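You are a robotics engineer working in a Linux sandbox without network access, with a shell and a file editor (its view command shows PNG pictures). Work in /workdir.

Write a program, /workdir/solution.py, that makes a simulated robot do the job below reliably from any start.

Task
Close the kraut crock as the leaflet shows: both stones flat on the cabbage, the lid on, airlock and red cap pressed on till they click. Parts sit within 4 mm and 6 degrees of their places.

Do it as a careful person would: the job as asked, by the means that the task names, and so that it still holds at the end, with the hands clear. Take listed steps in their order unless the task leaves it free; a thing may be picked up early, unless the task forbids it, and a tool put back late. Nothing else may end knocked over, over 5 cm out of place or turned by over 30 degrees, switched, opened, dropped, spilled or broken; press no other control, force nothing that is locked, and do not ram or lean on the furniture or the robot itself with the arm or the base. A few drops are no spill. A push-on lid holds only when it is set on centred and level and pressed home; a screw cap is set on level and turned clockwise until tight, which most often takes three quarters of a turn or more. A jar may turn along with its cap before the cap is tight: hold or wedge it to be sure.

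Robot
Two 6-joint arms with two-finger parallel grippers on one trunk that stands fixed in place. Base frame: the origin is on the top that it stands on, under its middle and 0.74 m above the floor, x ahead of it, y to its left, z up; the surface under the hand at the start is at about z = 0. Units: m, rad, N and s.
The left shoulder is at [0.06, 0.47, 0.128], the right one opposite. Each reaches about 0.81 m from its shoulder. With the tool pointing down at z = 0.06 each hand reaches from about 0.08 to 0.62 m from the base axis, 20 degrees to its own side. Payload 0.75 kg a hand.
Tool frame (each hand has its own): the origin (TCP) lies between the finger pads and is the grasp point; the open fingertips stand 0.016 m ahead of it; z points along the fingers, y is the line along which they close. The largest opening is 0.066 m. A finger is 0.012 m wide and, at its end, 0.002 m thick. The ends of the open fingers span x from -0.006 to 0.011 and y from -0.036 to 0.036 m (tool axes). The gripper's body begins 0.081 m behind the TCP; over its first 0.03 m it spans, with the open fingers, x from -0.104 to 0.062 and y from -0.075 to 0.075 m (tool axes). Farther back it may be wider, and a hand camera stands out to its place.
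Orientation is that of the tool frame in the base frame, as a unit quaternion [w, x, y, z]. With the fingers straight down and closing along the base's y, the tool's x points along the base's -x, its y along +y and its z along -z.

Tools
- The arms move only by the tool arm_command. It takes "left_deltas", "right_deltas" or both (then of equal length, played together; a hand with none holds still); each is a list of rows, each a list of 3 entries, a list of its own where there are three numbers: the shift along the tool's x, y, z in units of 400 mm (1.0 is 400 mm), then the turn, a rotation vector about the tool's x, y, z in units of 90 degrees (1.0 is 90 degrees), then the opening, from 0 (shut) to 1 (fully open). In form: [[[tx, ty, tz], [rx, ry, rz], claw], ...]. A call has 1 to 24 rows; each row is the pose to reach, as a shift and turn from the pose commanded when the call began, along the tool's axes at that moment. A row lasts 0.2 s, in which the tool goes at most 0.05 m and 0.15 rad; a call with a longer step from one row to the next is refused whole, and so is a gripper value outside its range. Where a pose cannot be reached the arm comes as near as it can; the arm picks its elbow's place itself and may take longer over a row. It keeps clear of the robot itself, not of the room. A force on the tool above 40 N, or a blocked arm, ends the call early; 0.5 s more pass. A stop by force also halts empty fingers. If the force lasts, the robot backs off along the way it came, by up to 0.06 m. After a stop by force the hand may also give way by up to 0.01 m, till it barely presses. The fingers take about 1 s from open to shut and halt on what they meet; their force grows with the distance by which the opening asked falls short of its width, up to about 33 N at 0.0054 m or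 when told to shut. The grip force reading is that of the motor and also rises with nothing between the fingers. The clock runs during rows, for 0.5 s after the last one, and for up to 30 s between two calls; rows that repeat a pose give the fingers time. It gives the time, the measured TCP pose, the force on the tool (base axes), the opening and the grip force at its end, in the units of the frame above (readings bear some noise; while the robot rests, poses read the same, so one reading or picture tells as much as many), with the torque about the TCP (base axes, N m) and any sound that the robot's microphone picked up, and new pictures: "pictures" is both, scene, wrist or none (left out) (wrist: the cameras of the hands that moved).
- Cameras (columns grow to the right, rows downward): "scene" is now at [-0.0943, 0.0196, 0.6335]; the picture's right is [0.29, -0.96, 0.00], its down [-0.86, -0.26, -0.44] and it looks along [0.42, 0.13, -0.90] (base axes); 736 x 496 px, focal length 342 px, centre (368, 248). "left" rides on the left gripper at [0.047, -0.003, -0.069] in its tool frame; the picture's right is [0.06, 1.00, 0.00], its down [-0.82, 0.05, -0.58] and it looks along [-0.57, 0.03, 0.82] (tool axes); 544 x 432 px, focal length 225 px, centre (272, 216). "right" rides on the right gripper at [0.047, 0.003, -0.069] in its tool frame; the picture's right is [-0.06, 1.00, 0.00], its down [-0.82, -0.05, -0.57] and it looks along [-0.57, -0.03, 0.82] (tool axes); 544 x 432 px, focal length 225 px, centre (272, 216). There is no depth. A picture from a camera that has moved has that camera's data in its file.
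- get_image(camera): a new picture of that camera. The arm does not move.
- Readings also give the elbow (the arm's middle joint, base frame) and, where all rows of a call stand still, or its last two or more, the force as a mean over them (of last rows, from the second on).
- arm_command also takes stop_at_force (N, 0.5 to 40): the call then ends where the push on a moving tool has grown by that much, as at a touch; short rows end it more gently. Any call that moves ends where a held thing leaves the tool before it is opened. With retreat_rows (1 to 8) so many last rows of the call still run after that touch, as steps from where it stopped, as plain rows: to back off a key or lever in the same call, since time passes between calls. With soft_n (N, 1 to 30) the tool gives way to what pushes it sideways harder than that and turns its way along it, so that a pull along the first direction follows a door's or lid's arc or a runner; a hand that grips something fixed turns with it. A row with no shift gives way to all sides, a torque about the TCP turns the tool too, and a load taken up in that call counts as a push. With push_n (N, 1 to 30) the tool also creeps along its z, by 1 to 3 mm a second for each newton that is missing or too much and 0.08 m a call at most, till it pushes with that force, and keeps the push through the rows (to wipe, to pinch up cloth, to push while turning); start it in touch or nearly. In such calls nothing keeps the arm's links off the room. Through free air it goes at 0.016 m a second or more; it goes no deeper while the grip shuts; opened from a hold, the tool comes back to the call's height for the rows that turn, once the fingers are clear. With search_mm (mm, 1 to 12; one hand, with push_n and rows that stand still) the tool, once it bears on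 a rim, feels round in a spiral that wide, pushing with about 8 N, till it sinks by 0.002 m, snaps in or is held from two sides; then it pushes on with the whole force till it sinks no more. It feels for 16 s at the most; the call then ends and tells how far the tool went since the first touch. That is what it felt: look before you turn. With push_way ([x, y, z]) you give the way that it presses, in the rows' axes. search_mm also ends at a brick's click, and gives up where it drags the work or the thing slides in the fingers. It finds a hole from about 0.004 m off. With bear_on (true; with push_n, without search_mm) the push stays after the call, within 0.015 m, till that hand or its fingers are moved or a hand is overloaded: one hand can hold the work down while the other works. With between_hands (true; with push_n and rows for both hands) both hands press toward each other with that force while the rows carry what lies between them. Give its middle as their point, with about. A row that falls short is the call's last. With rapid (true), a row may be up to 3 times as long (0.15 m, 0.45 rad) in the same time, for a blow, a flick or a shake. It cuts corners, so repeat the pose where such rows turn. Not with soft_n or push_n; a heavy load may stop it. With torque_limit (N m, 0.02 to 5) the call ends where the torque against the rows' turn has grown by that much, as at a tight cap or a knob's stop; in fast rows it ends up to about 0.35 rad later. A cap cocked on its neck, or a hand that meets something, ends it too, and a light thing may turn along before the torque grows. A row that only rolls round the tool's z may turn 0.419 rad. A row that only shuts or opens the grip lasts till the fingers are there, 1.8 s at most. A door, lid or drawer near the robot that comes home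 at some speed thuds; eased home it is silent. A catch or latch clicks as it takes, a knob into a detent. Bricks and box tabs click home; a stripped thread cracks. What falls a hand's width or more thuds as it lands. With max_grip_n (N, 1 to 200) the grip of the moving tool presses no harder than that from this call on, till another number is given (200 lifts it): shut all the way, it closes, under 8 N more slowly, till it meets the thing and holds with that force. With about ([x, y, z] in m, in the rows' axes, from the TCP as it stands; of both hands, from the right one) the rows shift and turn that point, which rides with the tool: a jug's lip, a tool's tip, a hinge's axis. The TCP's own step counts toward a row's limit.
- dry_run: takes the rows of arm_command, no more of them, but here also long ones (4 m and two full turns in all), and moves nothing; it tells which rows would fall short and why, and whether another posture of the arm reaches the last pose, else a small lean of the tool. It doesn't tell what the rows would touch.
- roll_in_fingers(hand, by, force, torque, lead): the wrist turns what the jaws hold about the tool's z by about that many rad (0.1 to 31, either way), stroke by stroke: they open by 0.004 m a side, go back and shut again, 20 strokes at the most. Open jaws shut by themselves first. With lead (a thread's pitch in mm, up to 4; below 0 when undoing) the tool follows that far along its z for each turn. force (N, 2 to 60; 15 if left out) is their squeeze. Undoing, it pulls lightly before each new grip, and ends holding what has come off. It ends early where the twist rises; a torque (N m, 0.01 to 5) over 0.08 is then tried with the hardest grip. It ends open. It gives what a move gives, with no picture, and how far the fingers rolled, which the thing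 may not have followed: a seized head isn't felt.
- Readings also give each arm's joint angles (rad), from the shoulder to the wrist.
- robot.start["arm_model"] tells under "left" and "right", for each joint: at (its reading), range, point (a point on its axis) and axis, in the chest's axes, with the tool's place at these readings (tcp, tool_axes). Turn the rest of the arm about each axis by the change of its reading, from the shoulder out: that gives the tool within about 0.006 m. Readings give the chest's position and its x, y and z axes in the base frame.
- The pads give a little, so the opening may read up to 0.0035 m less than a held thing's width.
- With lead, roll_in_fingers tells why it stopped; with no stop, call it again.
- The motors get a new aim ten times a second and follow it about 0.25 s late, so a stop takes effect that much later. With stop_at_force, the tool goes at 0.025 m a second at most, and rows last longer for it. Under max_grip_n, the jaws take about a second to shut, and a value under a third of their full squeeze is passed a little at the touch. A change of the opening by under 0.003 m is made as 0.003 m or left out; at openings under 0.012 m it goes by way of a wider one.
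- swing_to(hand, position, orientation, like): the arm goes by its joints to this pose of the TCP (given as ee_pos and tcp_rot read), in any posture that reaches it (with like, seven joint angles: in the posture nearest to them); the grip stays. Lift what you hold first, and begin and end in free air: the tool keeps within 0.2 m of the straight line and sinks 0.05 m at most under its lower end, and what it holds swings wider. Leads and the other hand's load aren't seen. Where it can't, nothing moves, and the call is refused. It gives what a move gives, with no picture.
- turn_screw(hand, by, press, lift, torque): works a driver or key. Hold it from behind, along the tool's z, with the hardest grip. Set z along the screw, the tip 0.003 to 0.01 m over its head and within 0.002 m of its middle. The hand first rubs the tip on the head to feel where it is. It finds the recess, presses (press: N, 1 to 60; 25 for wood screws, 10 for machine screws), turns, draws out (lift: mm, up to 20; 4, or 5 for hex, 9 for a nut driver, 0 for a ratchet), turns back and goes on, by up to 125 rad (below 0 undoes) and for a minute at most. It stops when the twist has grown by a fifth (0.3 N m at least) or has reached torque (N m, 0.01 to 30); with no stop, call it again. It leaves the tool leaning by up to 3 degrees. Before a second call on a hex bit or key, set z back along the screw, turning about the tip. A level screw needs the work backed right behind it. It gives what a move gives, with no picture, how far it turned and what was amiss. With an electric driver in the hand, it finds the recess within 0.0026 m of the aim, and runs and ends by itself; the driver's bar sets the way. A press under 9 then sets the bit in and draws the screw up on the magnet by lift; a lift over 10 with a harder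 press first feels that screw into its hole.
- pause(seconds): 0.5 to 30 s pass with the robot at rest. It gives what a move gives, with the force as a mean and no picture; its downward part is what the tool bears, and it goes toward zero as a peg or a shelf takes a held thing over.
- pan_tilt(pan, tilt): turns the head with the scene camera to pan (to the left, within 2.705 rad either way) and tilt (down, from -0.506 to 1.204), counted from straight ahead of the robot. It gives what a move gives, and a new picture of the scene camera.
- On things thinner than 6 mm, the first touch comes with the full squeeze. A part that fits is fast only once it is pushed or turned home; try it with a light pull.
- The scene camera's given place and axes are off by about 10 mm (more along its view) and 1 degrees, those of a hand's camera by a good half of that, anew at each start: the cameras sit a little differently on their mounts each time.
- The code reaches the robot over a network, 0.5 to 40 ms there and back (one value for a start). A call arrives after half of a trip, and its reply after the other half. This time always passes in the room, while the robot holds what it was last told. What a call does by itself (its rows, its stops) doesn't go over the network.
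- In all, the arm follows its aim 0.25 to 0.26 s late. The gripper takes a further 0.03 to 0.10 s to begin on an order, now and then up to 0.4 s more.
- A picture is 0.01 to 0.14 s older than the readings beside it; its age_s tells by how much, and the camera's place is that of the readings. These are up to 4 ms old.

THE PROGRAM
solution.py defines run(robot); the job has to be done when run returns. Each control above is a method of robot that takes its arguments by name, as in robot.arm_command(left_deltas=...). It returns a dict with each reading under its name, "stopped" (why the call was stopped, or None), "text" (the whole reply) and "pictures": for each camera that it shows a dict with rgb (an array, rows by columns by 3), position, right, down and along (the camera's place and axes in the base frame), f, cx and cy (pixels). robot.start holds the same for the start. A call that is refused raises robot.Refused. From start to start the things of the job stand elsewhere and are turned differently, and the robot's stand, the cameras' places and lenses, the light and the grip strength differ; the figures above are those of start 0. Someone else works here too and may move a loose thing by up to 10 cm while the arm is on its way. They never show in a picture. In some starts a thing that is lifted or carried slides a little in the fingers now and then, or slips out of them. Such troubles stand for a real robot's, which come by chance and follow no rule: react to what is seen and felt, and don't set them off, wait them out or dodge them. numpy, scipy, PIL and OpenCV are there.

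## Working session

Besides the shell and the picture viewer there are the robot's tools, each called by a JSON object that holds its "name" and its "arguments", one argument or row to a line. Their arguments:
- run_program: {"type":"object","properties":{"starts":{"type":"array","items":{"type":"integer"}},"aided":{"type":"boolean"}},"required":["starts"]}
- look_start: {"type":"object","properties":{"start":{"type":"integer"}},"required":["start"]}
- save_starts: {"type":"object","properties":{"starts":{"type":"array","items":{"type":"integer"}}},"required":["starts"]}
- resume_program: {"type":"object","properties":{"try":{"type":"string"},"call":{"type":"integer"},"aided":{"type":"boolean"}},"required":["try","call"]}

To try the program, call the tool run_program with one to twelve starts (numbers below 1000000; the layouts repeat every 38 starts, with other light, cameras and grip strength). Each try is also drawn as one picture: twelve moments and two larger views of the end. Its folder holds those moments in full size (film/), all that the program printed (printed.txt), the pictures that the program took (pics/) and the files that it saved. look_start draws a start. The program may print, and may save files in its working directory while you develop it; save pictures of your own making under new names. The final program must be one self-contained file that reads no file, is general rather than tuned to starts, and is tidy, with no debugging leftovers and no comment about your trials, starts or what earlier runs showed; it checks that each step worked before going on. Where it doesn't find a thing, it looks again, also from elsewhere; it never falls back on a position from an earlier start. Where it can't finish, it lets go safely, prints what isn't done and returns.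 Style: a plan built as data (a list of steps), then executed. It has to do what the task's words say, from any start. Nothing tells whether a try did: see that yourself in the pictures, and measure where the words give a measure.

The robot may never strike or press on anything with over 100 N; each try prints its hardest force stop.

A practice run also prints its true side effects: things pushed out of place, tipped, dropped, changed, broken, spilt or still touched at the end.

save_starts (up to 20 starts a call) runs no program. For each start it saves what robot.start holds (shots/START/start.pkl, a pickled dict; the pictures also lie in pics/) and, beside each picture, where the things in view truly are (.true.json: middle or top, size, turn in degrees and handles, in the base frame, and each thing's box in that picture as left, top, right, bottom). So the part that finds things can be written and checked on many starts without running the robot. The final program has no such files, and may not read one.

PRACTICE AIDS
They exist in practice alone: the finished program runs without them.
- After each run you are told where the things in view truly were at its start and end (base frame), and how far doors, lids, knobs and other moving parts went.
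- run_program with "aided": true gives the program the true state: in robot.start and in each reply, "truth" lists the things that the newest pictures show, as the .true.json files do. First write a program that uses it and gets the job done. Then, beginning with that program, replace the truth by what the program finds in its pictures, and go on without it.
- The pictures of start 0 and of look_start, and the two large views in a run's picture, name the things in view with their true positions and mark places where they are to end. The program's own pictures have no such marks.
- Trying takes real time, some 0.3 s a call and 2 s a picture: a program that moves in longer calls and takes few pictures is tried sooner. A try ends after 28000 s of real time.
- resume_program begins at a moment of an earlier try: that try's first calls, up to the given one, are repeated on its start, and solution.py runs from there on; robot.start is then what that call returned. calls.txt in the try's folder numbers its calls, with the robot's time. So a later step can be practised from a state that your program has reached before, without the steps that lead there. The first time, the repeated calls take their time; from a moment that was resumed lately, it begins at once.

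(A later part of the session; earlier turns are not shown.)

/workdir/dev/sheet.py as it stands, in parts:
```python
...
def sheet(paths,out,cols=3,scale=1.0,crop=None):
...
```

```bash
cd /workdir/dev; cat xlib.py; cat t14.py; cat ../layouts.txt; cat sheet.py
```

```text
import numpy as np, pickle
from scipy.spatial.transform import Rotation as Rot
def T_(R=np.eye(3), p=(0,0,0)):
    T=np.eye(4); T[:3,:3]=R; T[:3,3]=p; return T
def rv(v): return Rot.from_rotvec(np.array(v,float)).as_matrix()
def lg(R): return Rot.from_matrix(R).as_rotvec()
def qR(q): return Rot.from_quat([q[1],q[2],q[3],q[0]]).as_matrix()
def Rq(R):
    q=Rot.from_matrix(R).as_quat(); return [float(q[3]),float(q[0]),float(q[1]),float(q[2])]
DOWN=np.diag([-1.,1,-1])
def down(yaw,pitch=0.): return rv([0,0,yaw])@DOWN@rv([0,pitch,0])
class X:
    def __init__(s,robot):
        s.robot=robot; s.r=robot.start; s.log=[('start',{},robot.start)]; s.claw={'left':1.,'right':1.}
    def call(s,name,**k):
        r=getattr(s.robot,name)(**k); s.log.append((name,k,r))
        if 'left_ee_pos' in r: s.r=r
        if r.get('stopped'): print('STOPPED',name,r['stopped'])
        return r
    def pose(s,h): return T_(qR(s.r[h+'_tcp_rot']),s.r[h+'_ee_pos'])
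    def go(s,h,p,R=None,claw=None,pictures=None,step=0.04,**k):
        T=s.pose(h)
        if R is None: R=T[:3,:3]
        if claw is not None: s.claw[h]=claw
        d=T[:3,:3].T@(np.array(p)-T[:3,3]); w=lg(T[:3,:3].T@R)
        n=max(1,int(np.ceil(max(np.linalg.norm(d)/step,np.linalg.norm(w)/0.14))))
        if n>22:
            s.go(h,(T[:3,3]+p)/2,T[:3,:3]@rv(w/2),step=step); return s.go(h,p,R,None,pictures,step,**k)
        rows=[[list(map(float,d*i/n/0.4)),list(map(float,w*i/n/(np.pi/2))),s.claw[h]] for i in list(range(1,n+1))+[n]]
        if pictures: k['pictures']=pictures
        return s.call('arm_command',**{h+'_deltas':rows},**k)
    def save(s): pickle.dump(s.log,open('log.pkl','wb'))
from load import *
import klib
D=pickle.load(open('errs.pkl','rb'))
logs={}
def lastdir(run,h,i):
    if run not in logs: logs[run]=[klib.joints(r,'left').tolist()+klib.joints(r,'right').tolist() if 'left_ee_pos' in r else None for _,_,r in pickle.load(open(f'../runs/{run}/log.pkl','rb'))]
    Q=np.array([q for q in logs[run][:i+1] if q])[:,:6] if h=='left' else np.array([q for q in logs[run][:i+1] if q])[:,6:]
    s=np.zeros(6)
    for d in np.diff(Q,axis=0): s=np.clip(s+d/0.006,-1,1)
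    return s
def design(key,d,terms):
    h=key[1]; T,pts,ax=klib.fk(h,d['q'],True); J=np.r_[np.cross(ax,T[:3,3]-pts).T,ax.T]; cols=[];sd=[]
    masses=[(0.8,(pts[1]+pts[2])/2,2),(0.7,(pts[2]+pts[3])/2,4),(0.9,pts[3]+.08*T[:3,2]-.01*T[:3,0],6)]
    tau=np.array([sum(m*9.81*ax[j]@np.cross(p-pts[j],-EZ) for m,p,n in masses if j<n) for j in range(6)])
    if 'o' in terms: cols+=list(J.T); sd+=[.04]*6
    if 'g' in terms: cols+=[J[:,j]*tau[j] for j in (1,2,3,4)]; sd+=[.005,.005,.02,.02]
    if 'b' in terms: s=lastdir(key[0],h,key[2]); cols+=list((J*s).T); sd+=[.005]*6
    if 'm' in terms: cols+=[np.r_[a,0,0,0] for a in T[:3,:3].T]+[np.r_[0,0,0,a] for a in T[:3,:3].T]; sd+=[.0005]*3+[.004]*3
    if 's' in terms: cols+=[np.r_[a,0,0,0] for a in np.eye(3)]+[np.r_[np.cross(a,T[:3,3]-pts[0]),a] for a in (EX,EY)]; sd+=[.002]*3+[.005]*2
    if 'l' in terms: cols+=list((J*(d['q']-[1,.3,1.2,0,1.5,0])).T); sd+=[.01]*6
    return np.array(cols).T,np.array(sd)
for terms in ('','o','om','ogm','obm','ogbm','ogbms','ogbml'):
    R=[];X=[];chi=[]
    for grp in sorted({(k[0][4:],k[1]) for k in D}):
        ks=[k for k in D if (k[0][4:],k[1])==grp]
        if terms:
            A=[design(k,D[k],terms) for k in ks]; w=np.ones(len(ks))
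            for it in range(4):
                H=np.diag(1/A[0][1]**2); g=0
                for k,(a,_),ww in zip(ks,A,w): H=H+a.T@D[k]['H']@a*ww; g=g+a.T@D[k]['H']@D[k]['e']*ww
                x=np.linalg.solve(H,g); r=[D[k]['e']-a@x for k,(a,_) in zip(ks,A)]; c=np.array([e@D[k]['H']@e for k,e in zip(ks,r)]); w=1/(1+c/20)
            X.append((grp,x*1000))
        else: r=[D[k]['e'] for k in ks]; c=np.array([e@D[k]['H']@e for k,e in zip(ks,r)])
        R+=[e/U6 for k,e in zip(ks,r) if D[k]['n']>1]; chi+=list(c)
    print(terms,np.sqrt(np.mean(np.square(R),0)).round(2),np.percentile(chi,[50,90,99]).round(1))
    if terms in('om','ogbm'):
        for g,x in X: print('   ',g[0][5:],g[1][0],' '.join('%.1f'%v for v in x))
0 L [0.3308, 0.2569, 0.2479] R [0.3445, -0.0675, 0.2453] [0.29, 1.117] 341.6 224.9
     airlock              [0.107, -0.252, 0.016] [0.032, 0.032, 0.076] -172.0 90
     airlock cap          [0.026, -0.097, 0.007] [0.039, 0.039, 0.014] 143.0 0
     crock lid            [0.272, -0.157, 0.02] [0.158, 0.158, 0.039] -69.0 0
     drilled block        [0.255, -0.31, 0.014] [0.07, 0.06, 0.028] -85.0 0
     kraut crock          [0.352, 0.06, 0.063] [0.158, 0.158, 0.125] 107.0 0
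     kraut crock leaflet  [0.58, 0.198, 0.133] [0.42, 0.193, 0.265] -84.0 0
     weight stone         [0.26, 0.419, 0.017] [0.136, 0.066, 0.034] -109.0 0
     weight stone         [0.283, 0.25, 0.017] [0.136, 0.066, 0.034] -168.0 0
1 L [0.3033, 0.183, 0.2965] R [0.2782, -0.0752, 0.2882] [0.026, 0.984] 292.4 224.9
     airlock              [0.325, -0.16, 0.016] [0.032, 0.032, 0.076] -29.0 90
     airlock cap          [0.107, -0.06, 0.007] [0.039, 0.039, 0.014] 44.0 0
     crock lid            [0.19, -0.332, 0.02] [0.158, 0.158, 0.039] 96.0 0
     kraut crock          [0.342, 0.0, 0.063] [0.158, 0.158, 0.125] -70.0 0
     kraut crock leaflet  [0.63, -0.151, 0.133] [0.42, 0.193, 0.265] -85.0 0
     weight stone         [0.144, 0.059, 0.017] [0.136, 0.066, 0.034] -151.0 0
     weight stone         [0.245, 0.228, 0.017] [0.136, 0.066, 0.034] -30.0 0
2 L [0.3283, 0.1299, 0.2465] R [0.3156, -0.1574, 0.2466] [-0.072, 1.061] 322.0 224.9
     airlock              [0.381, -0.47, 0.016] [0.032, 0.032, 0.076] 107.0 90
     airlock cap          [0.164, -0.384, 0.007] [0.039, 0.039, 0.014] 4.0 0
     crock lid            [0.238, -0.224, 0.02] [0.158, 0.158, 0.039] -35.0 0
     drilled block        [0.343, -0.383, 0.014] [0.07, 0.06, 0.028] -86.0 0
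     kraut crock          [0.28, 0.017, 0.063] [0.158, 0.158, 0.125] 178.0 0
     kraut crock leaflet  [0.612, 0.099, 0.133] [0.42, 0.193, 0.265] -80.0 0
     weight stone         [0.19, 0.304, 0.017] [0.136, 0.066, 0.034] 145.0 0
     weight stone         [0.374, 0.223, 0.017] [0.136, 0.066, 0.034] 75.0 0
3 L [0.3275, 0.1329, 0.2458] R [0.3396, -0.0913, 0.2455] [-0.161, 1.038] 340.6 224.9
     airlock              [0.32, -0.209, 0.016] [0.032, 0.032, 0.076] -18.0 90
     airlock cap          [0.34, -0.312, 0.007] [0.039, 0.039, 0.014] 42.0 0
     crock lid            [0.165, -0.287, 0.02] [0.158, 0.158, 0.039] 21.0 0
     drilled block        [0.348, -0.443, 0.014] [0.07, 0.06, 0.028] -84.0 0
     kraut crock          [0.427, -0.036, 0.063] [0.158, 0.158, 0.125] -67.0 0
     kraut crock leaflet  [0.654, -0.016, 0.133] [0.42, 0.193, 0.265] -89.0 0
     weight stone         [0.115, 0.011, 0.017] [0.136, 0.066, 0.034] -95.0 0
     weight stone         [0.408, 0.346, 0.017] [0.136, 0.066, 0.034] 101.0 0
4 L [0.3008, 0.1864, 0.289] R [0.3396, -0.0906, 0.2452] [-0.197, 1.133] 369.4 224.9
     airlock              [0.07, -0.166, 0.016] [0.032, 0.032, 0.076] -121.0 90
     airlock cap          [0.099, -0.309, 0.007] [0.039, 0.039, 0.014] -115.0 0
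     crock lid            [0.316, -0.2, 0.02] [0.158, 0.158, 0.039] -173.0 0
     drilled block        [0.25, -0.36, 0.014] [0.07, 0.06, 0.028] -95.0 0
     kraut crock          [0.329, 0.035, 0.063] [0.158, 0.158, 0.125] -86.0 0
     kraut crock leaflet  [0.583, 0.038, 0.133] [0.42, 0.193, 0.265] -91.0 0
     weight stone         [0.106, 0.005, 0.017] [0.136, 0.066, 0.034] -92.0 0
     weight stone         [0.16, 0.229, 0.017] [0.136, 0.066, 0.034] 148.0 0
5 L [0.2891, 0.2046, 0.312] R [0.3451, -0.0653, 0.2444] [-0.028, 1.023] 327.1 224.9
     airlock              [0.17, -0.36, 0.016] [0.032, 0.032, 0.076] 107.0 90
     airlock cap          [0.361, -0.129, 0.007] [0.039, 0.039, 0.014] -88.0 0
     crock lid            [0.202, -0.11, 0.02] [0.158, 0.158, 0.039] 4.0 0
     drilled block        [0.284, -0.278, 0.014] [0.07, 0.06, 0.028] -91.0 0
     kraut crock          [0.271, 0.089, 0.063] [0.158, 0.158, 0.125] -104.0 0
     kraut crock leaflet  [0.639, 0.024, 0.133] [0.42, 0.193, 0.265] -84.0 0
     weight stone         [0.311, 0.386, 0.017] [0.136, 0.066, 0.034] 8.0 0
     weight stone         [0.349, 0.24, 0.017] [0.136, 0.066, 0.034] -11.0 0
6 L [0.3158, 0.2748, 0.3019] R [0.2847, -0.0353, 0.2449] [0.087, 1.122] 295.5 224.9
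     airlock              [0.128, -0.334, 0.016] [0.032, 0.032, 0.076] -59.0 90
     airlock cap          [0.201, -0.307, 0.007] [0.039, 0.039, 0.014] 103.0 0
     crock lid            [0.209, -0.122, 0.02] [0.158, 0.158, 0.039] -83.0 0
     drilled block        [0.268, -0.281, 0.014] [0.07, 0.06, 0.028] -89.0 0
     kraut crock          [0.321, 0.103, 0.063] [0.158, 0.158, 0.125] 3.0 0
     kraut crock leaflet  [0.566, 0.098, 0.133] [0.42, 0.193, 0.265] -86.0 0
     weight stone         [0.107, 0.188, 0.017] [0.136, 0.066, 0.034] 35.0 0
     weight stone         [0.327, 0.476, 0.017] [0.136, 0.066, 0.034] 10.0 0
7 L [0.3303, 0.1263, 0.2759] R [0.3082, -0.1711, 0.247] [-0.222, 1.112] 356.4 224.9
     airlock              [0.036, -0.265, 0.016] [0.032, 0.032, 0.076] -13.0 90
     airlock cap          [0.113, -0.137, 0.007] [0.039, 0.039, 0.014] 78.0 0
     crock lid            [0.312, -0.259, 0.02] [0.158, 0.158, 0.039] 158.0 0
     drilled block        [0.293, -0.439, 0.014] [0.07, 0.06, 0.028] -87.0 0
     kraut crock          [0.346, -0.01, 0.063] [0.158, 0.158, 0.125] -79.0 0
     kraut crock leaflet  [0.599, 0.0, 0.133] [0.42, 0.193, 0.265] -89.0 0
     weight stone         [0.081, 0.135, 0.017] [0.136, 0.066, 0.034] 121.0 0
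     weight stone         [0.369, 0.173, 0.017] [0.136, 0.066, 0.034] -179.0 0
8 L [0.3439, 0.0787, 0.2449] R [0.3582, -0.2951, 0.2462] [-0.129, 1.079] 374.4 224.9
     airlock              [0.474, -0.362, 0.016] [0.032, 0.032, 0.076] -82.0 90
     airlock cap          [0.123, -0.068, 0.007] [0.039, 0.039, 0.014] 61.0 0
     crock lid            [0.238, -0.247, 0.02] [0.158, 0.158, 0.039] 101.0 0
     drilled block        [0.31, -0.425, 0.014] [0.07, 0.06, 0.028] -83.0 0
     kraut crock          [0.267, -0.045, 0.063] [0.158, 0.158, 0.125] -86.0 0
     kraut crock leaflet  [0.62, -0.121, 0.133] [0.42, 0.193, 0.265] -85.0 0
     weight stone         [0.175, 0.158, 0.017] [0.136, 0.066, 0.034] 109.0 0
     weight stone         [0.327, 0.178, 0.017] [0.136, 0.066, 0.034] 110.0 0
9 L [0.2874, 0.0144, 0.2449] R [0.3156, -0.2743, 0.2706] [-0.197, 1.03] 285.1 224.9
     airlock              [0.414, -0.51, 0.016] [0.032, 0.032, 0.076] -129.0 90
     airlock cap          [0.34, -0.572, 0.007] [0.039, 0.039, 0.014] 171.0 0
     crock lid            [0.197, -0.298, 0.02] [0.158, 0.158, 0.039] -29.0 0
     drilled block        [0.31, -0.461, 0.014] [0.07, 0.06, 0.028] -89.0 0
     kraut crock          [0.292, -0.072, 0.063] [0.158, 0.158, 0.125] -98.0 0
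     kraut crock leaflet  [0.539, 0.013, 0.133] [0.42, 0.193, 0.265] -78.0 0
     weight stone         [0.195, 0.341, 0.017] [0.136, 0.066, 0.034] -92.0 0
     weight stone         [0.247, 0.126, 0.017] [0.136, 0.066, 0.034] -155.0 0
10 L [0.3302, 0.1247, 0.2454] R [0.3182, -0.152, 0.2461] [0.084, 1.068] 369.9 224.9
     airlock              [0.158, -0.228, 0.016] [0.032, 0.032, 0.076] -125.0 90
     airlock cap          [0.083, -0.251, 0.007] [0.039, 0.039, 0.014] 82.0 0
     crock lid            [0.423, -0.263, 0.02] [0.158, 0.158, 0.039] -106.0 0
     drilled block        [0.312, -0.431, 0.014] [0.07, 0.06, 0.028] -90.0 0
     kraut crock          [0.272, -0.054, 0.063] [0.158, 0.158, 0.125] -174.0 0
     kraut crock leaflet  [0.657, -0.102, 0.133] [0.42, 0.193, 0.265] -95.0 0
     weight stone         [0.257, 0.291, 0.017] [0.136, 0.066, 0.034] -53.0 0
     weight stone         [0.433, 0.142, 0.017] [0.136, 0.066, 0.034] -15.0 0
11 L [0.3472, 0.4675, 0.2991] R [0.2999, -0.47, 0.3238] [0.215, 1.171] 285.7 224.9
     airlock              [0.142, 0.021, 0.016] [0.032, 0.032, 0.076] -28.0 90
     airlock cap          [0.122, -0.193, 0.007] [0.039, 0.039, 0.014] 48.0 0
     crock lid            [0.306, -0.108, 0.02] [0.158, 0.158, 0.039] -77.0 0
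     drilled block        [0.319, -0.249, 0.014] [0.07, 0.06, 0.028] -87.0 0
     kraut crock          [0.349, 0.144, 0.063] [0.158, 0.158, 0.125] 179.0 0
     kraut crock leaflet  [0.603, 0.194, 0.133] [0.42, 0.193, 0.265] -78.0 0
     weight stone         [0.122, 0.285, 0.017] [0.136, 0.066, 0.034] -137.0 0
     weight stone         [0.354, 0.417, 0.017] [0.136, 0.066, 0.034] 85.0 0
12 L [0.3002, 0.1867, 0.247] R [0.3343, -0.1088, 0.2463] [0.094, 0.944] 346.8 224.9
     airlock              [0.297, -0.418, 0.016] [0.032, 0.032, 0.076] 169.0 90
     airlock cap          [0.173, -0.066, 0.007] [0.039, 0.039, 0.014] 15.0 0
     crock lid            [0.325, -0.156, 0.02] [0.158, 0.158, 0.039] -82.0 0
     drilled block        [0.283, -0.297, 0.014] [0.07, 0.06, 0.028] -93.0 0
     kraut crock          [0.395, 0.047, 0.063] [0.158, 0.158, 0.125] -107.0 0
     kraut crock leaflet  [0.633, -0.075, 0.133] [0.42, 0.193, 0.265] -103.0 0
     weight stone         [0.284, 0.278, 0.017] [0.136, 0.066, 0.034] -5.0 0
     weight stone         [0.371, 0.443, 0.017] [0.136, 0.066, 0.034] -138.0 0
13 L [0.3621, 0.2645, 0.2472] R [0.3485, -0.0524, 0.2497] [0.197, 1.124] 348.5 224.9
     airlock              [0.467, -0.351, 0.016] [0.032, 0.032, 0.076] -130.0 90
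     airlock cap          [0.255, -0.107, 0.007] [0.039, 0.039, 0.014] 39.0 0
     crock lid            [0.404, 0.025, 0.02] [0.158, 0.158, 0.039] -91.0 0
     drilled block        [0.379, -0.292, 0.014] [0.07, 0.06, 0.028] -123.0 0
     kraut crock          [0.204, 0.035, 0.063] [0.158, 0.158, 0.125] -172.0 0
     kraut crock leaflet  [0.608, 0.216, 0.133] [0.42, 0.193, 0.265] -92.0 0
     weight stone         [0.116, 0.25, 0.017] [0.136, 0.066, 0.034] -123.0 0
     weight stone         [0.297, 0.468, 0.017] [0.136, 0.066, 0.034] 146.0 0
14 L [0.3488, 0.0555, 0.2452] R [0.3114, -0.1658, 0.2465] [-0.096, 1.061] 355.1 224.9
     airlock              [0.256, -0.297, 0.016] [0.032, 0.032, 0.076] -91.0 90
     airlock cap          [0.471, -0.31, 0.007] [0.039, 0.039, 0.014] 119.0 0
     crock lid            [0.117, -0.274, 0.02] [0.158, 0.158, 0.039] 18.0 0
     drilled block        [0.345, -0.418, 0.014] [0.07, 0.06, 0.028] -84.0 0
     kraut crock          [0.334, -0.109, 0.063] [0.158, 0.158, 0.125] -158.0 0
     kraut crock leaflet  [0.581, 0.077, 0.133] [0.42, 0.193, 0.265] -68.0 0
     weight stone         [0.15, 0.105, 0.017] [0.136, 0.066, 0.034] -56.0 0
     weight stone         [0.197, 0.33, 0.017] [0.136, 0.066, 0.034] -24.0 0
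15 L [0.288, 0.0131, 0.2452] R [0.3429, -0.2387, 0.2469] [-0.117, 1.002] 310.4 224.9
     airlock              [0.32, -0.538, 0.016] [0.032, 0.032, 0.076] -12.0 90
     airlock cap          [0.208, -0.576, 0.007] [0.039, 0.039, 0.014] -30.0 0
     crock lid            [0.323, -0.299, 0.02] [0.158, 0.158, 0.039] -75.0 0
     drilled block        [0.254, -0.455, 0.014] [0.07, 0.06, 0.028] -94.0 0
< truncated lines 209-228 >
...42, 0.193, 0.265] -80.0 0
     weight stone         [0.079, 0.285, 0.017] [0.136, 0.066, 0.034] -30.0 0
     weight stone         [0.186, 0.087, 0.017] [0.136, 0.066, 0.034] -82.0 0
18 L [0.3187, 0.1533, 0.2452] R [0.3099, -0.1683, 0.2455] [-0.002, 1.096] 363.3 224.9
     airlock              [0.474, -0.358, 0.016] [0.032, 0.032, 0.076] 92.0 90
     airlock cap          [0.338, -0.187, 0.007] [0.039, 0.039, 0.014] -140.0 0
     crock lid            [0.163, -0.274, 0.02] [0.158, 0.158, 0.039] -103.0 0
     drilled block        [0.324, -0.376, 0.014] [0.07, 0.06, 0.028] -86.0 0
     kraut crock          [0.338, -0.002, 0.063] [0.158, 0.158, 0.125] -105.0 0
     kraut crock leaflet  [0.616, 0.087, 0.133] [0.42, 0.193, 0.265] -88.0 0
     weight stone         [0.121, 0.049, 0.017] [0.136, 0.066, 0.034] 104.0 0
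     weight stone         [0.218, 0.354, 0.017] [0.136, 0.066, 0.034] 67.0 0
19 L [0.3222, 0.2679, 0.2785] R [0.2999, -0.4689, 0.3237] [0.11, 1.133] 298.0 224.9
     airlock              [0.223, -0.366, 0.016] [0.032, 0.032, 0.076] 165.0 90
     airlock cap          [0.139, -0.324, 0.007] [0.039, 0.039, 0.014] -107.0 0
     crock lid            [0.214, -0.123, 0.02] [0.158, 0.158, 0.039] -95.0 0
     drilled block        [0.302, -0.279, 0.014] [0.07, 0.06, 0.028] -92.0 0
     kraut crock          [0.277, 0.081, 0.063] [0.158, 0.158, 0.125] 156.0 0
     weight stone         [0.288, 0.559, 0.017] [0.136, 0.066, 0.034] 48.0 0
     weight stone         [0.309, 0.301, 0.017] [0.136, 0.066, 0.034] 134.0 0
20 L [0.3368, 0.1047, 0.2453] R [0.3017, -0.1842, 0.2469] [0.127, 1.192] 287.1 224.9
     airlock              [0.104, -0.183, 0.016] [0.032, 0.032, 0.076] 39.0 90
     airlock cap          [0.067, -0.342, 0.007] [0.039, 0.039, 0.014] 33.0 0
     crock lid            [0.293, -0.303, 0.02] [0.158, 0.158, 0.039] -93.0 0
     drilled block        [0.31, -0.458, 0.014] [0.07, 0.06, 0.028] -86.0 0
     kraut crock          [0.297, -0.066, 0.063] [0.158, 0.158, 0.125] 41.0 0
     kraut crock leaflet  [0.56, -0.007, 0.133] [0.42, 0.193, 0.265] -74.0 0
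     weight stone         [0.158, 0.269, 0.017] [0.136, 0.066, 0.034] -32.0 0
     weight stone         [0.342, 0.179, 0.017] [0.136, 0.066, 0.034] -75.0 0
21 L [0.3116, 0.1671, 0.2465] R [0.3147, -0.1582, 0.2463] [-0.079, 1.114] 310.3 224.9
     airlock              [0.021, -0.153, 0.016] [0.032, 0.032, 0.076] 119.0 90
     airlock cap          [0.387, -0.48, 0.007] [0.039, 0.039, 0.014] 160.0 0
     crock lid            [0.335, -0.338, 0.02] [0.158, 0.158, 0.039] -179.0 0
     drilled block        [0.256, -0.478, 0.014] [0.07, 0.06, 0.028] -88.0 0
     kraut crock          [0.289, -0.096, 0.063] [0.158, 0.158, 0.125] -8.0 0
     kraut crock leaflet  [0.537, -0.141, 0.133] [0.42, 0.193, 0.265] -87.0 0
     weight stone         [0.187, 0.344, 0.017] [0.136, 0.066, 0.034] -137.0 0
     weight stone         [0.24, 0.077, 0.017] [0.136, 0.066, 0.034] -174.0 0
22 L [0.3292, 0.1283, 0.2459] R [0.3099, -0.1701, 0.2842] [0.019, 1.063] 355.5 224.9
     airlock              [0.08, -0.274, 0.016] [0.032, 0.032, 0.076] 110.0 90
     airlock cap          [0.17, -0.077, 0.007] [0.039, 0.039, 0.014] -175.0 0
     crock lid            [0.3, -0.263, 0.02] [0.158, 0.158, 0.039] 177.0 0
     drilled block        [0.294, -0.436, 0.014] [0.07, 0.06, 0.028] -90.0 0
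     kraut crock          [0.412, -0.005, 0.063] [0.158, 0.158, 0.125] -85.0 0
     kraut crock leaflet  [0.622, -0.037, 0.133] [0.42, 0.193, 0.265] -89.0 0
     weight stone         [0.212, 0.078, 0.017] [0.136, 0.066, 0.034] 104.0 0
     weight stone         [0.341, 0.297, 0.017] [0.136, 0.066, 0.034] 25.0 0
23 L [0.3015, 0.1849, 0.2473] R [0.3382, -0.097, 0.2453] [0.164, 1.129] 349.8 224.9
     airlock              [0.18, -0.162, 0.016] [0.032, 0.032, 0.076] -45.0 90
     airlock cap          [0.424, -0.382, 0.007] [0.039, 0.039, 0.014] -88.0 0
     crock lid            [0.349, -0.227, 0.02] [0.158, 0.158, 0.039] -89.0 0
     drilled block        [0.259, -0.38, 0.014] [0.07, 0.06, 0.028] -97.0 0
     kraut crock          [0.238, -0.017, 0.063] [0.158, 0.158, 0.125] -98.0 0
     kraut crock leaflet  [0.65, -0.047, 0.133] [0.42, 0.193, 0.265] -95.0 0
     weight stone         [0.185, 0.294, 0.017] [0.136, 0.066, 0.034] -140.0 0
     weight stone         [0.464, 0.07, 0.017] [0.136, 0.066, 0.034] -144.0 0
24 L [0.311, 0.1681, 0.2472] R [0.32, -0.1477, 0.2461] [-0.133, 1.152] 278.1 224.9
     airlock              [0.168, -0.363, 0.016] [0.032, 0.032, 0.076] 75.0 90
     airlock cap          [0.199, -0.185, 0.007] [0.039, 0.039, 0.014] 129.0 0
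     crock lid            [0.432, -0.138, 0.02] [0.158, 0.158, 0.039] -12.0 0
     drilled block        [0.282, -0.352, 0.014] [0.07, 0.06, 0.028] -109.0 0
     kraut crock          [0.251, 0.007, 0.063] [0.158, 0.158, 0.125] -1.0 0
     kraut crock leaflet  [0.652, -0.018, 0.133] [0.42, 0.193, 0.265] -93.0 0
     weight stone         [0.098, 0.278, 0.017] [0.136, 0.066, 0.034] 12.0 0
     weight stone         [0.328, 0.365, 0.017] [0.136, 0.066, 0.034] 120.0 0
25 L [0.333, 0.3192, 0.2679] R [0.3, -0.4706, 0.3238] [0.194, 1.131] 359.4 224.9
     airlock              [0.307, -0.248, 0.016] [0.032, 0.032, 0.076] -96.0 90
     airlock cap          [0.026, -0.26, 0.007] [0.039, 0.039, 0.014] -67.0 0
     crock lid            [0.217, -0.102, 0.02] [0.158, 0.158, 0.039] -93.0 0
     drilled block        [0.236, -0.24, 0.014] [0.07, 0.06, 0.028] -96.0 0
     kraut crock          [0.187, 0.119, 0.063] [0.158, 0.158, 0.125] -86.0 0
     kraut crock leaflet  [0.563, 0.119, 0.133] [0.42, 0.193, 0.265] -85.0 0
     weight stone         [0.047, 0.312, 0.017] [0.136, 0.066, 0.034] 164.0 0
     weight stone         [0.295, 0.359, 0.017] [0.136, 0.066, 0.034] 129.0 0
26 L [0.3494, 0.37, 0.3043] R [0.2872, -0.0192, 0.2457] [0.082, 1.201] 362.9 224.9
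     airlock              [0.329, -0.283, 0.016] [0.032, 0.032, 0.076] -154.0 90
     airlock cap          [0.099, -0.266, 0.007] [0.039, 0.039, 0.014] 26.0 0
     crock lid            [0.263, -0.048, 0.02] [0.158, 0.158, 0.039] 5.0 0
     drilled block        [0.231, -0.221, 0.014] [0.07, 0.06, 0.028] -85.0 0
     kraut crock          [0.142, 0.132, 0.063] [0.158, 0.158, 0.125] -170.0 0
     kraut crock leaflet  [0.49, 0.201, 0.133] [0.42, 0.193, 0.265] -84.0 0
     weight stone         [-0.031, 0.264, 0.017] [0.136, 0.066, 0.034] -61.0 0
     weight stone         [0.274, 0.337, 0.017] [0.136, 0.066, 0.034] 94.0 0
27 L [0.279, 0.0749, 0.2699] R [0.3383, -0.2454, 0.2476] [-0.176, 1.079] 277.7 224.9
     airlock              [0.386, -0.42, 0.016] [0.032, 0.032, 0.076] 55.0 90
     airlock cap          [0.157, -0.268, 0.007] [0.039, 0.039, 0.014] -42.0 0
     crock lid            [0.309, -0.272, 0.02] [0.158, 0.158, 0.039] -86.0 0
     drilled block        [0.29, -0.429, 0.014] [0.07, 0.06, 0.028] -92.0 0
     kraut crock          [0.36, -0.054, 0.063] [0.158, 0.158, 0.125] 143.0 0
     kraut crock leaflet  [0.623, -0.094, 0.133] [0.42, 0.193, 0.265] -103.0 0
     weight stone         [0.191, 0.274, 0.017] [0.136, 0.066, 0.034] -144.0 0
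     weight stone         [0.385, 0.15, 0.017] [0.136, 0.066, 0.034] -72.0 0
28 L [0.3363, 0.1065, 0.2445] R [0.3018, -0.1844, 0.2976] [0.028, 1.075] 337.6 224.9
     airlock              [0.099, -0.26, 0.016] [0.032, 0.032, 0.076] -106.0 90
     airlock cap          [0.173, -0.403, 0.007] [0.039, 0.039, 0.014] -88.0 0
     crock lid            [0.396, -0.327, 0.02] [0.158, 0.158, 0.039] -68.0 0
     drilled block        [0.315, -0.486, 0.014] [0.07, 0.06, 0.028] -83.0 0
     kraut crock          [0.304, -0.093, 0.063] [0.158, 0.158, 0.125] -97.0 0
     kraut crock leaflet  [0.596, -0.102, 0.133] [0.42, 0.193, 0.265] -80.0 0
     weight stone         [0.184, 0.104, 0.017] [0.136, 0.066, 0.034] -149.0 0
     weight stone         [0.221, 0.267, 0.017] [0.136, 0.066, 0.034] 34.0 0
29 L [0.3224, 0.1441, 0.2459] R [0.3217, -0.143, 0.2467] [0.134, 1.063] 288.5 224.9
     airlock              [0.186, -0.31, 0.016] [0.032, 0.032, 0.076] 171.0 90
     airlock cap          [0.186, -0.146, 0.007] [0.039, 0.039, 0.014] -23.0 0
     crock lid            [0.358, -0.201, 0.02] [0.158, 0.158, 0.039] -81.0 0
     drilled block        [0.283, -0.356, 0.014] [0.07, 0.06, 0.028] -90.0 0
     kraut crock          [0.214, 0.02, 0.063] [0.158, 0.158, 0.125] -23.0 0
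     kraut crock leaflet  [0.627, 0.024, 0.133] [0.42, 0.193, 0.265] -98.0 0
     weight stone         [0.202, 0.277, 0.017] [0.136, 0.066, 0.034] -92.0 0
     weight stone         [0.337, 0.406, 0.017] [0.136, 0.066, 0.034] -34.0 0
30 L [0.3957, 0.4694, 0.2675] R [0.3544, -0.399, 0.2746] [-0.215, 1.131] 326.6 224.9
     airlock              [0.285, -0.495, 0.016] [0.032, 0.032, 0.076] -3.0 90
     airlock cap          [0.104, -0.342, 0.007] [0.039, 0.039, 0.014] 7.0 0
     crock lid            [0.149, -0.147, 0.02] [0.158, 0.158, 0.039] 74.0 0
     drilled block        [0.298, -0.366, 0.014] [0.07, 0.06, 0.028] -90.0 0
     kraut crock          [0.401, -0.129, 0.063] [0.158, 0.158, 0.125] 93.0 0
     kraut crock leaflet  [0.608, -0.112, 0.133] [0.42, 0.193, 0.265] -90.0 0
     weight stone         [0.275, 0.076, 0.017] [0.136, 0.066, 0.034] 1.0 0
     weight stone         [0.441, 0.066, 0.017] [0.136, 0.066, 0.034] 106.0 0
31 L [0.3326, 0.118, 0.2456] R [0.3954, -0.471, 0.2365] [0.173, 1.021] 320.9 224.9
     airlock              [0.235, 0.205, 0.016] [0.032, 0.032, 0.076] 78.0 90
     airlock cap          [0.356, 0.355, 0.007] [0.039, 0.039, 0.014] 136.0 0
     crock lid            [0.062, 0.199, 0.02] [0.158, 0.158, 0.039] 166.0 0
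     drilled block        [0.167, 0.358, 0.014] [0.07, 0.06, 0.028] 94.0 0
     kraut crock          [0.413, -0.009, 0.063] [0.158, 0.158, 0.125] 90.0 0
     weight stone         [0.211, -0.086, 0.017] [0.136, 0.066, 0.034] -67.0 0
     weight stone         [0.401, -0.299, 0.017] [0.136, 0.066, 0.034] -55.0 0
32 L [0.3231, 0.1432, 0.2694] R [0.32, -0.1475, 0.2668] [0.141, 1.068] 312.8 224.9
     airlock              [0.453, -0.243, 0.016] [0.032, 0.032, 0.076] -108.0 90
     airlock cap          [0.059, -0.224, 0.007] [0.039, 0.039, 0.014] -78.0 0
     crock lid            [0.19, -0.121, 0.02] [0.158, 0.158, 0.039] -88.0 0
     drilled block        [0.332, -0.377, 0.014] [0.07, 0.06, 0.028] -87.0 0
     kraut crock          [0.399, 0.001, 0.063] [0.158, 0.158, 0.125] 88.0 0
     kraut crock leaflet  [0.657, -0.087, 0.133] [0.42, 0.193, 0.265] -81.0 0
     weight stone         [0.214, 0.157, 0.017] [0.136, 0.066, 0.034] -10.0 0
     weight stone         [0.239, 0.325, 0.017] [0.136, 0.066, 0.034] 10.0 0
33 L [0.3139, 0.162, 0.2465] R [0.3361, -0.1023, 0.2459] [-0.009, 0.965] 379.7 224.9
     airlock              [0.409, -0.323, 0.016] [0.032, 0.032, 0.076] -30.0 90
     airlock cap          [0.196, -0.321, 0.007] [0.039, 0.039, 0.014] 23.0 0
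     crock lid            [0.175, -0.116, 0.02] [0.158, 0.158, 0.039] -83.0 0
     drilled block        [0.291, -0.281, 0.014] [0.07, 0.06, 0.028] -89.0 0
     kraut crock          [0.18, 0.073, 0.063] [0.158, 0.158, 0.125] 177.0 0
     kraut crock leaflet  [0.626, 0.162, 0.133] [0.42, 0.193, 0.265] -88.0 0
     weight stone         [0.152, 0.23, 0.017] [0.136, 0.066, 0.034] 3.0 0
     weight stone         [0.383, 0.193, 0.017] [0.136, 0.066, 0.034] -176.0 0
34 L [0.2574, 0.3314, 0.3453] R [0.2869, -0.0187, 0.2452] [0.232, 1.051] 315.2 224.9
     airlock              [0.378, -0.334, 0.016] [0.032, 0.032, 0.076] -72.0 90
     airlock cap          [0.068, -0.093, 0.007] [0.039, 0.039, 0.014] -137.0 0
     crock lid            [0.29, -0.065, 0.02] [0.158, 0.158, 0.039] -76.0 0
     drilled block        [0.425, -0.262, 0.014] [0.07, 0.06, 0.028] -128.0 0
     kraut crock          [0.37, 0.204, 0.063] [0.158, 0.158, 0.125] 50.0 0
     kraut crock leaflet  [0.635, 0.063, 0.133] [0.42, 0.193, 0.265] -85.0 0
     weight stone         [0.127, 0.131, 0.017] [0.136, 0.066, 0.034] -144.0 0
     weight stone         [0.214, 0.476, 0.017] [0.136, 0.066, 0.034] 117.0 0
35 L [0.3095, 0.1708, 0.2474] R [0.3208, -0.1459, 0.2721] [-0.049, 0.897] 306.1 224.9
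     airlock              [0.237, -0.407, 0.016] [0.032, 0.032, 0.076] 10.0 90
     airlock cap          [0.218, -0.336, 0.007] [0.039, 0.039, 0.014] -86.0 0
     crock lid            [0.359, -0.175, 0.02] [0.158, 0.158, 0.039] 180.0 0
     drilled block        [0.309, -0.322, 0.014] [0.07, 0.06, 0.028] -89.0 0
     kraut crock          [0.384, 0.032, 0.063] [0.158, 0.158, 0.125] 116.0 0
     kraut crock leaflet  [0.637, 0.018, 0.133] [0.42, 0.193, 0.265] -98.0 0
     weight stone         [0.165, 0.129, 0.017] [0.136, 0.066, 0.034] 43.0 0
     weight stone         [0.289, 0.379, 0.017] [0.136, 0.066, 0.034] -110.0 0
36 L [0.2866, 0.0249, 0.2437] R [0.286, -0.2085, 0.2878] [-0.337, 1.182] 323.9 224.9
     airlock              [0.106, -0.309, 0.016] [0.032, 0.032, 0.076] 5.0 90
     airlock cap          [0.222, -0.472, 0.007] [0.039, 0.039, 0.014] 138.0 0
     crock lid            [0.393, -0.26, 0.02] [0.158, 0.158, 0.039] -166.0 0
     drilled block        [0.352, -0.413, 0.014] [0.07, 0.06, 0.028] -84.0 0
     kraut crock          [0.313, -0.06, 0.063] [0.158, 0.158, 0.125] -81.0 0
     kraut crock leaflet  [0.664, -0.105, 0.133] [0.42, 0.193, 0.265] -89.0 0
     weight stone         [0.069, 0.215, 0.017] [0.136, 0.066, 0.034] 31.0 0
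     weight stone         [0.314, 0.136, 0.017] [0.136, 0.066, 0.034] -127.0 0
37 L [0.3498, 0.0491, 0.2455] R [0.3123, -0.2788, 0.3346] [-0.159, 1.173] 324.7 224.9
     airlock              [0.261, -0.502, 0.016] [0.032, 0.032, 0.076] -55.0 90
     airlock cap          [0.214, -0.414, 0.007] [0.039, 0.039, 0.014] 76.0 0
     crock lid            [0.161, -0.271, 0.02] [0.158, 0.158, 0.039] 16.0 0
     drilled block        [0.344, -0.447, 0.014] [0.07, 0.06, 0.028] -62.0 0
     kraut crock          [0.192, -0.049, 0.063] [0.158, 0.158, 0.125] 69.0 0
     kraut crock leaflet  [0.513, -0.15, 0.133] [0.42, 0.193, 0.265] -85.0 0
     weight stone         [0.103, 0.326, 0.017] [0.136, 0.066, 0.034] 7.0 0
     weight stone         [0.305, 0.255, 0.017] [0.136, 0.066, 0.034] -86.0 0
import sys
from PIL import Image, ImageDraw
def sheet(paths,out,cols=3,scale=1.0,crop=None):
    ims=[]
    for p in paths:
        im=Image.open(p).convert('RGB') if isinstance(p,str) else Image.fromarray(p)
        if crop: im=im.crop(crop)
        if scale!=1: im=im.resize((int(im.width*scale),int(im.height*scale)),Image.BICUBIC)
        if isinstance(p,str): ImageDraw.Draw(im).text((3,im.height-14),p.split('/')[-1],fill=(0,255,255))
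        ims.append(im)
    w=max(i.width for i in ims); h=max(i.height for i in ims)
    W=Image.new('RGB',(w*cols,h*((len(ims)+cols-1)//cols)))
    for k,im in enumerate(ims): W.paste(im,(w*(k%cols),h*(k//cols)))
    W.save(out)
if __name__=='__main__':
    sheet(sys.argv[4:],sys.argv[1],int(sys.argv[2]),float(sys.argv[3]))
```

View /workdir/start0/pics/000_scene.png

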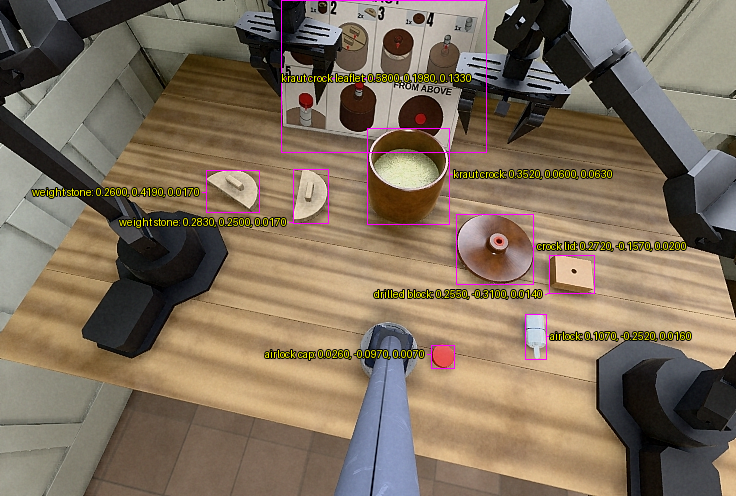

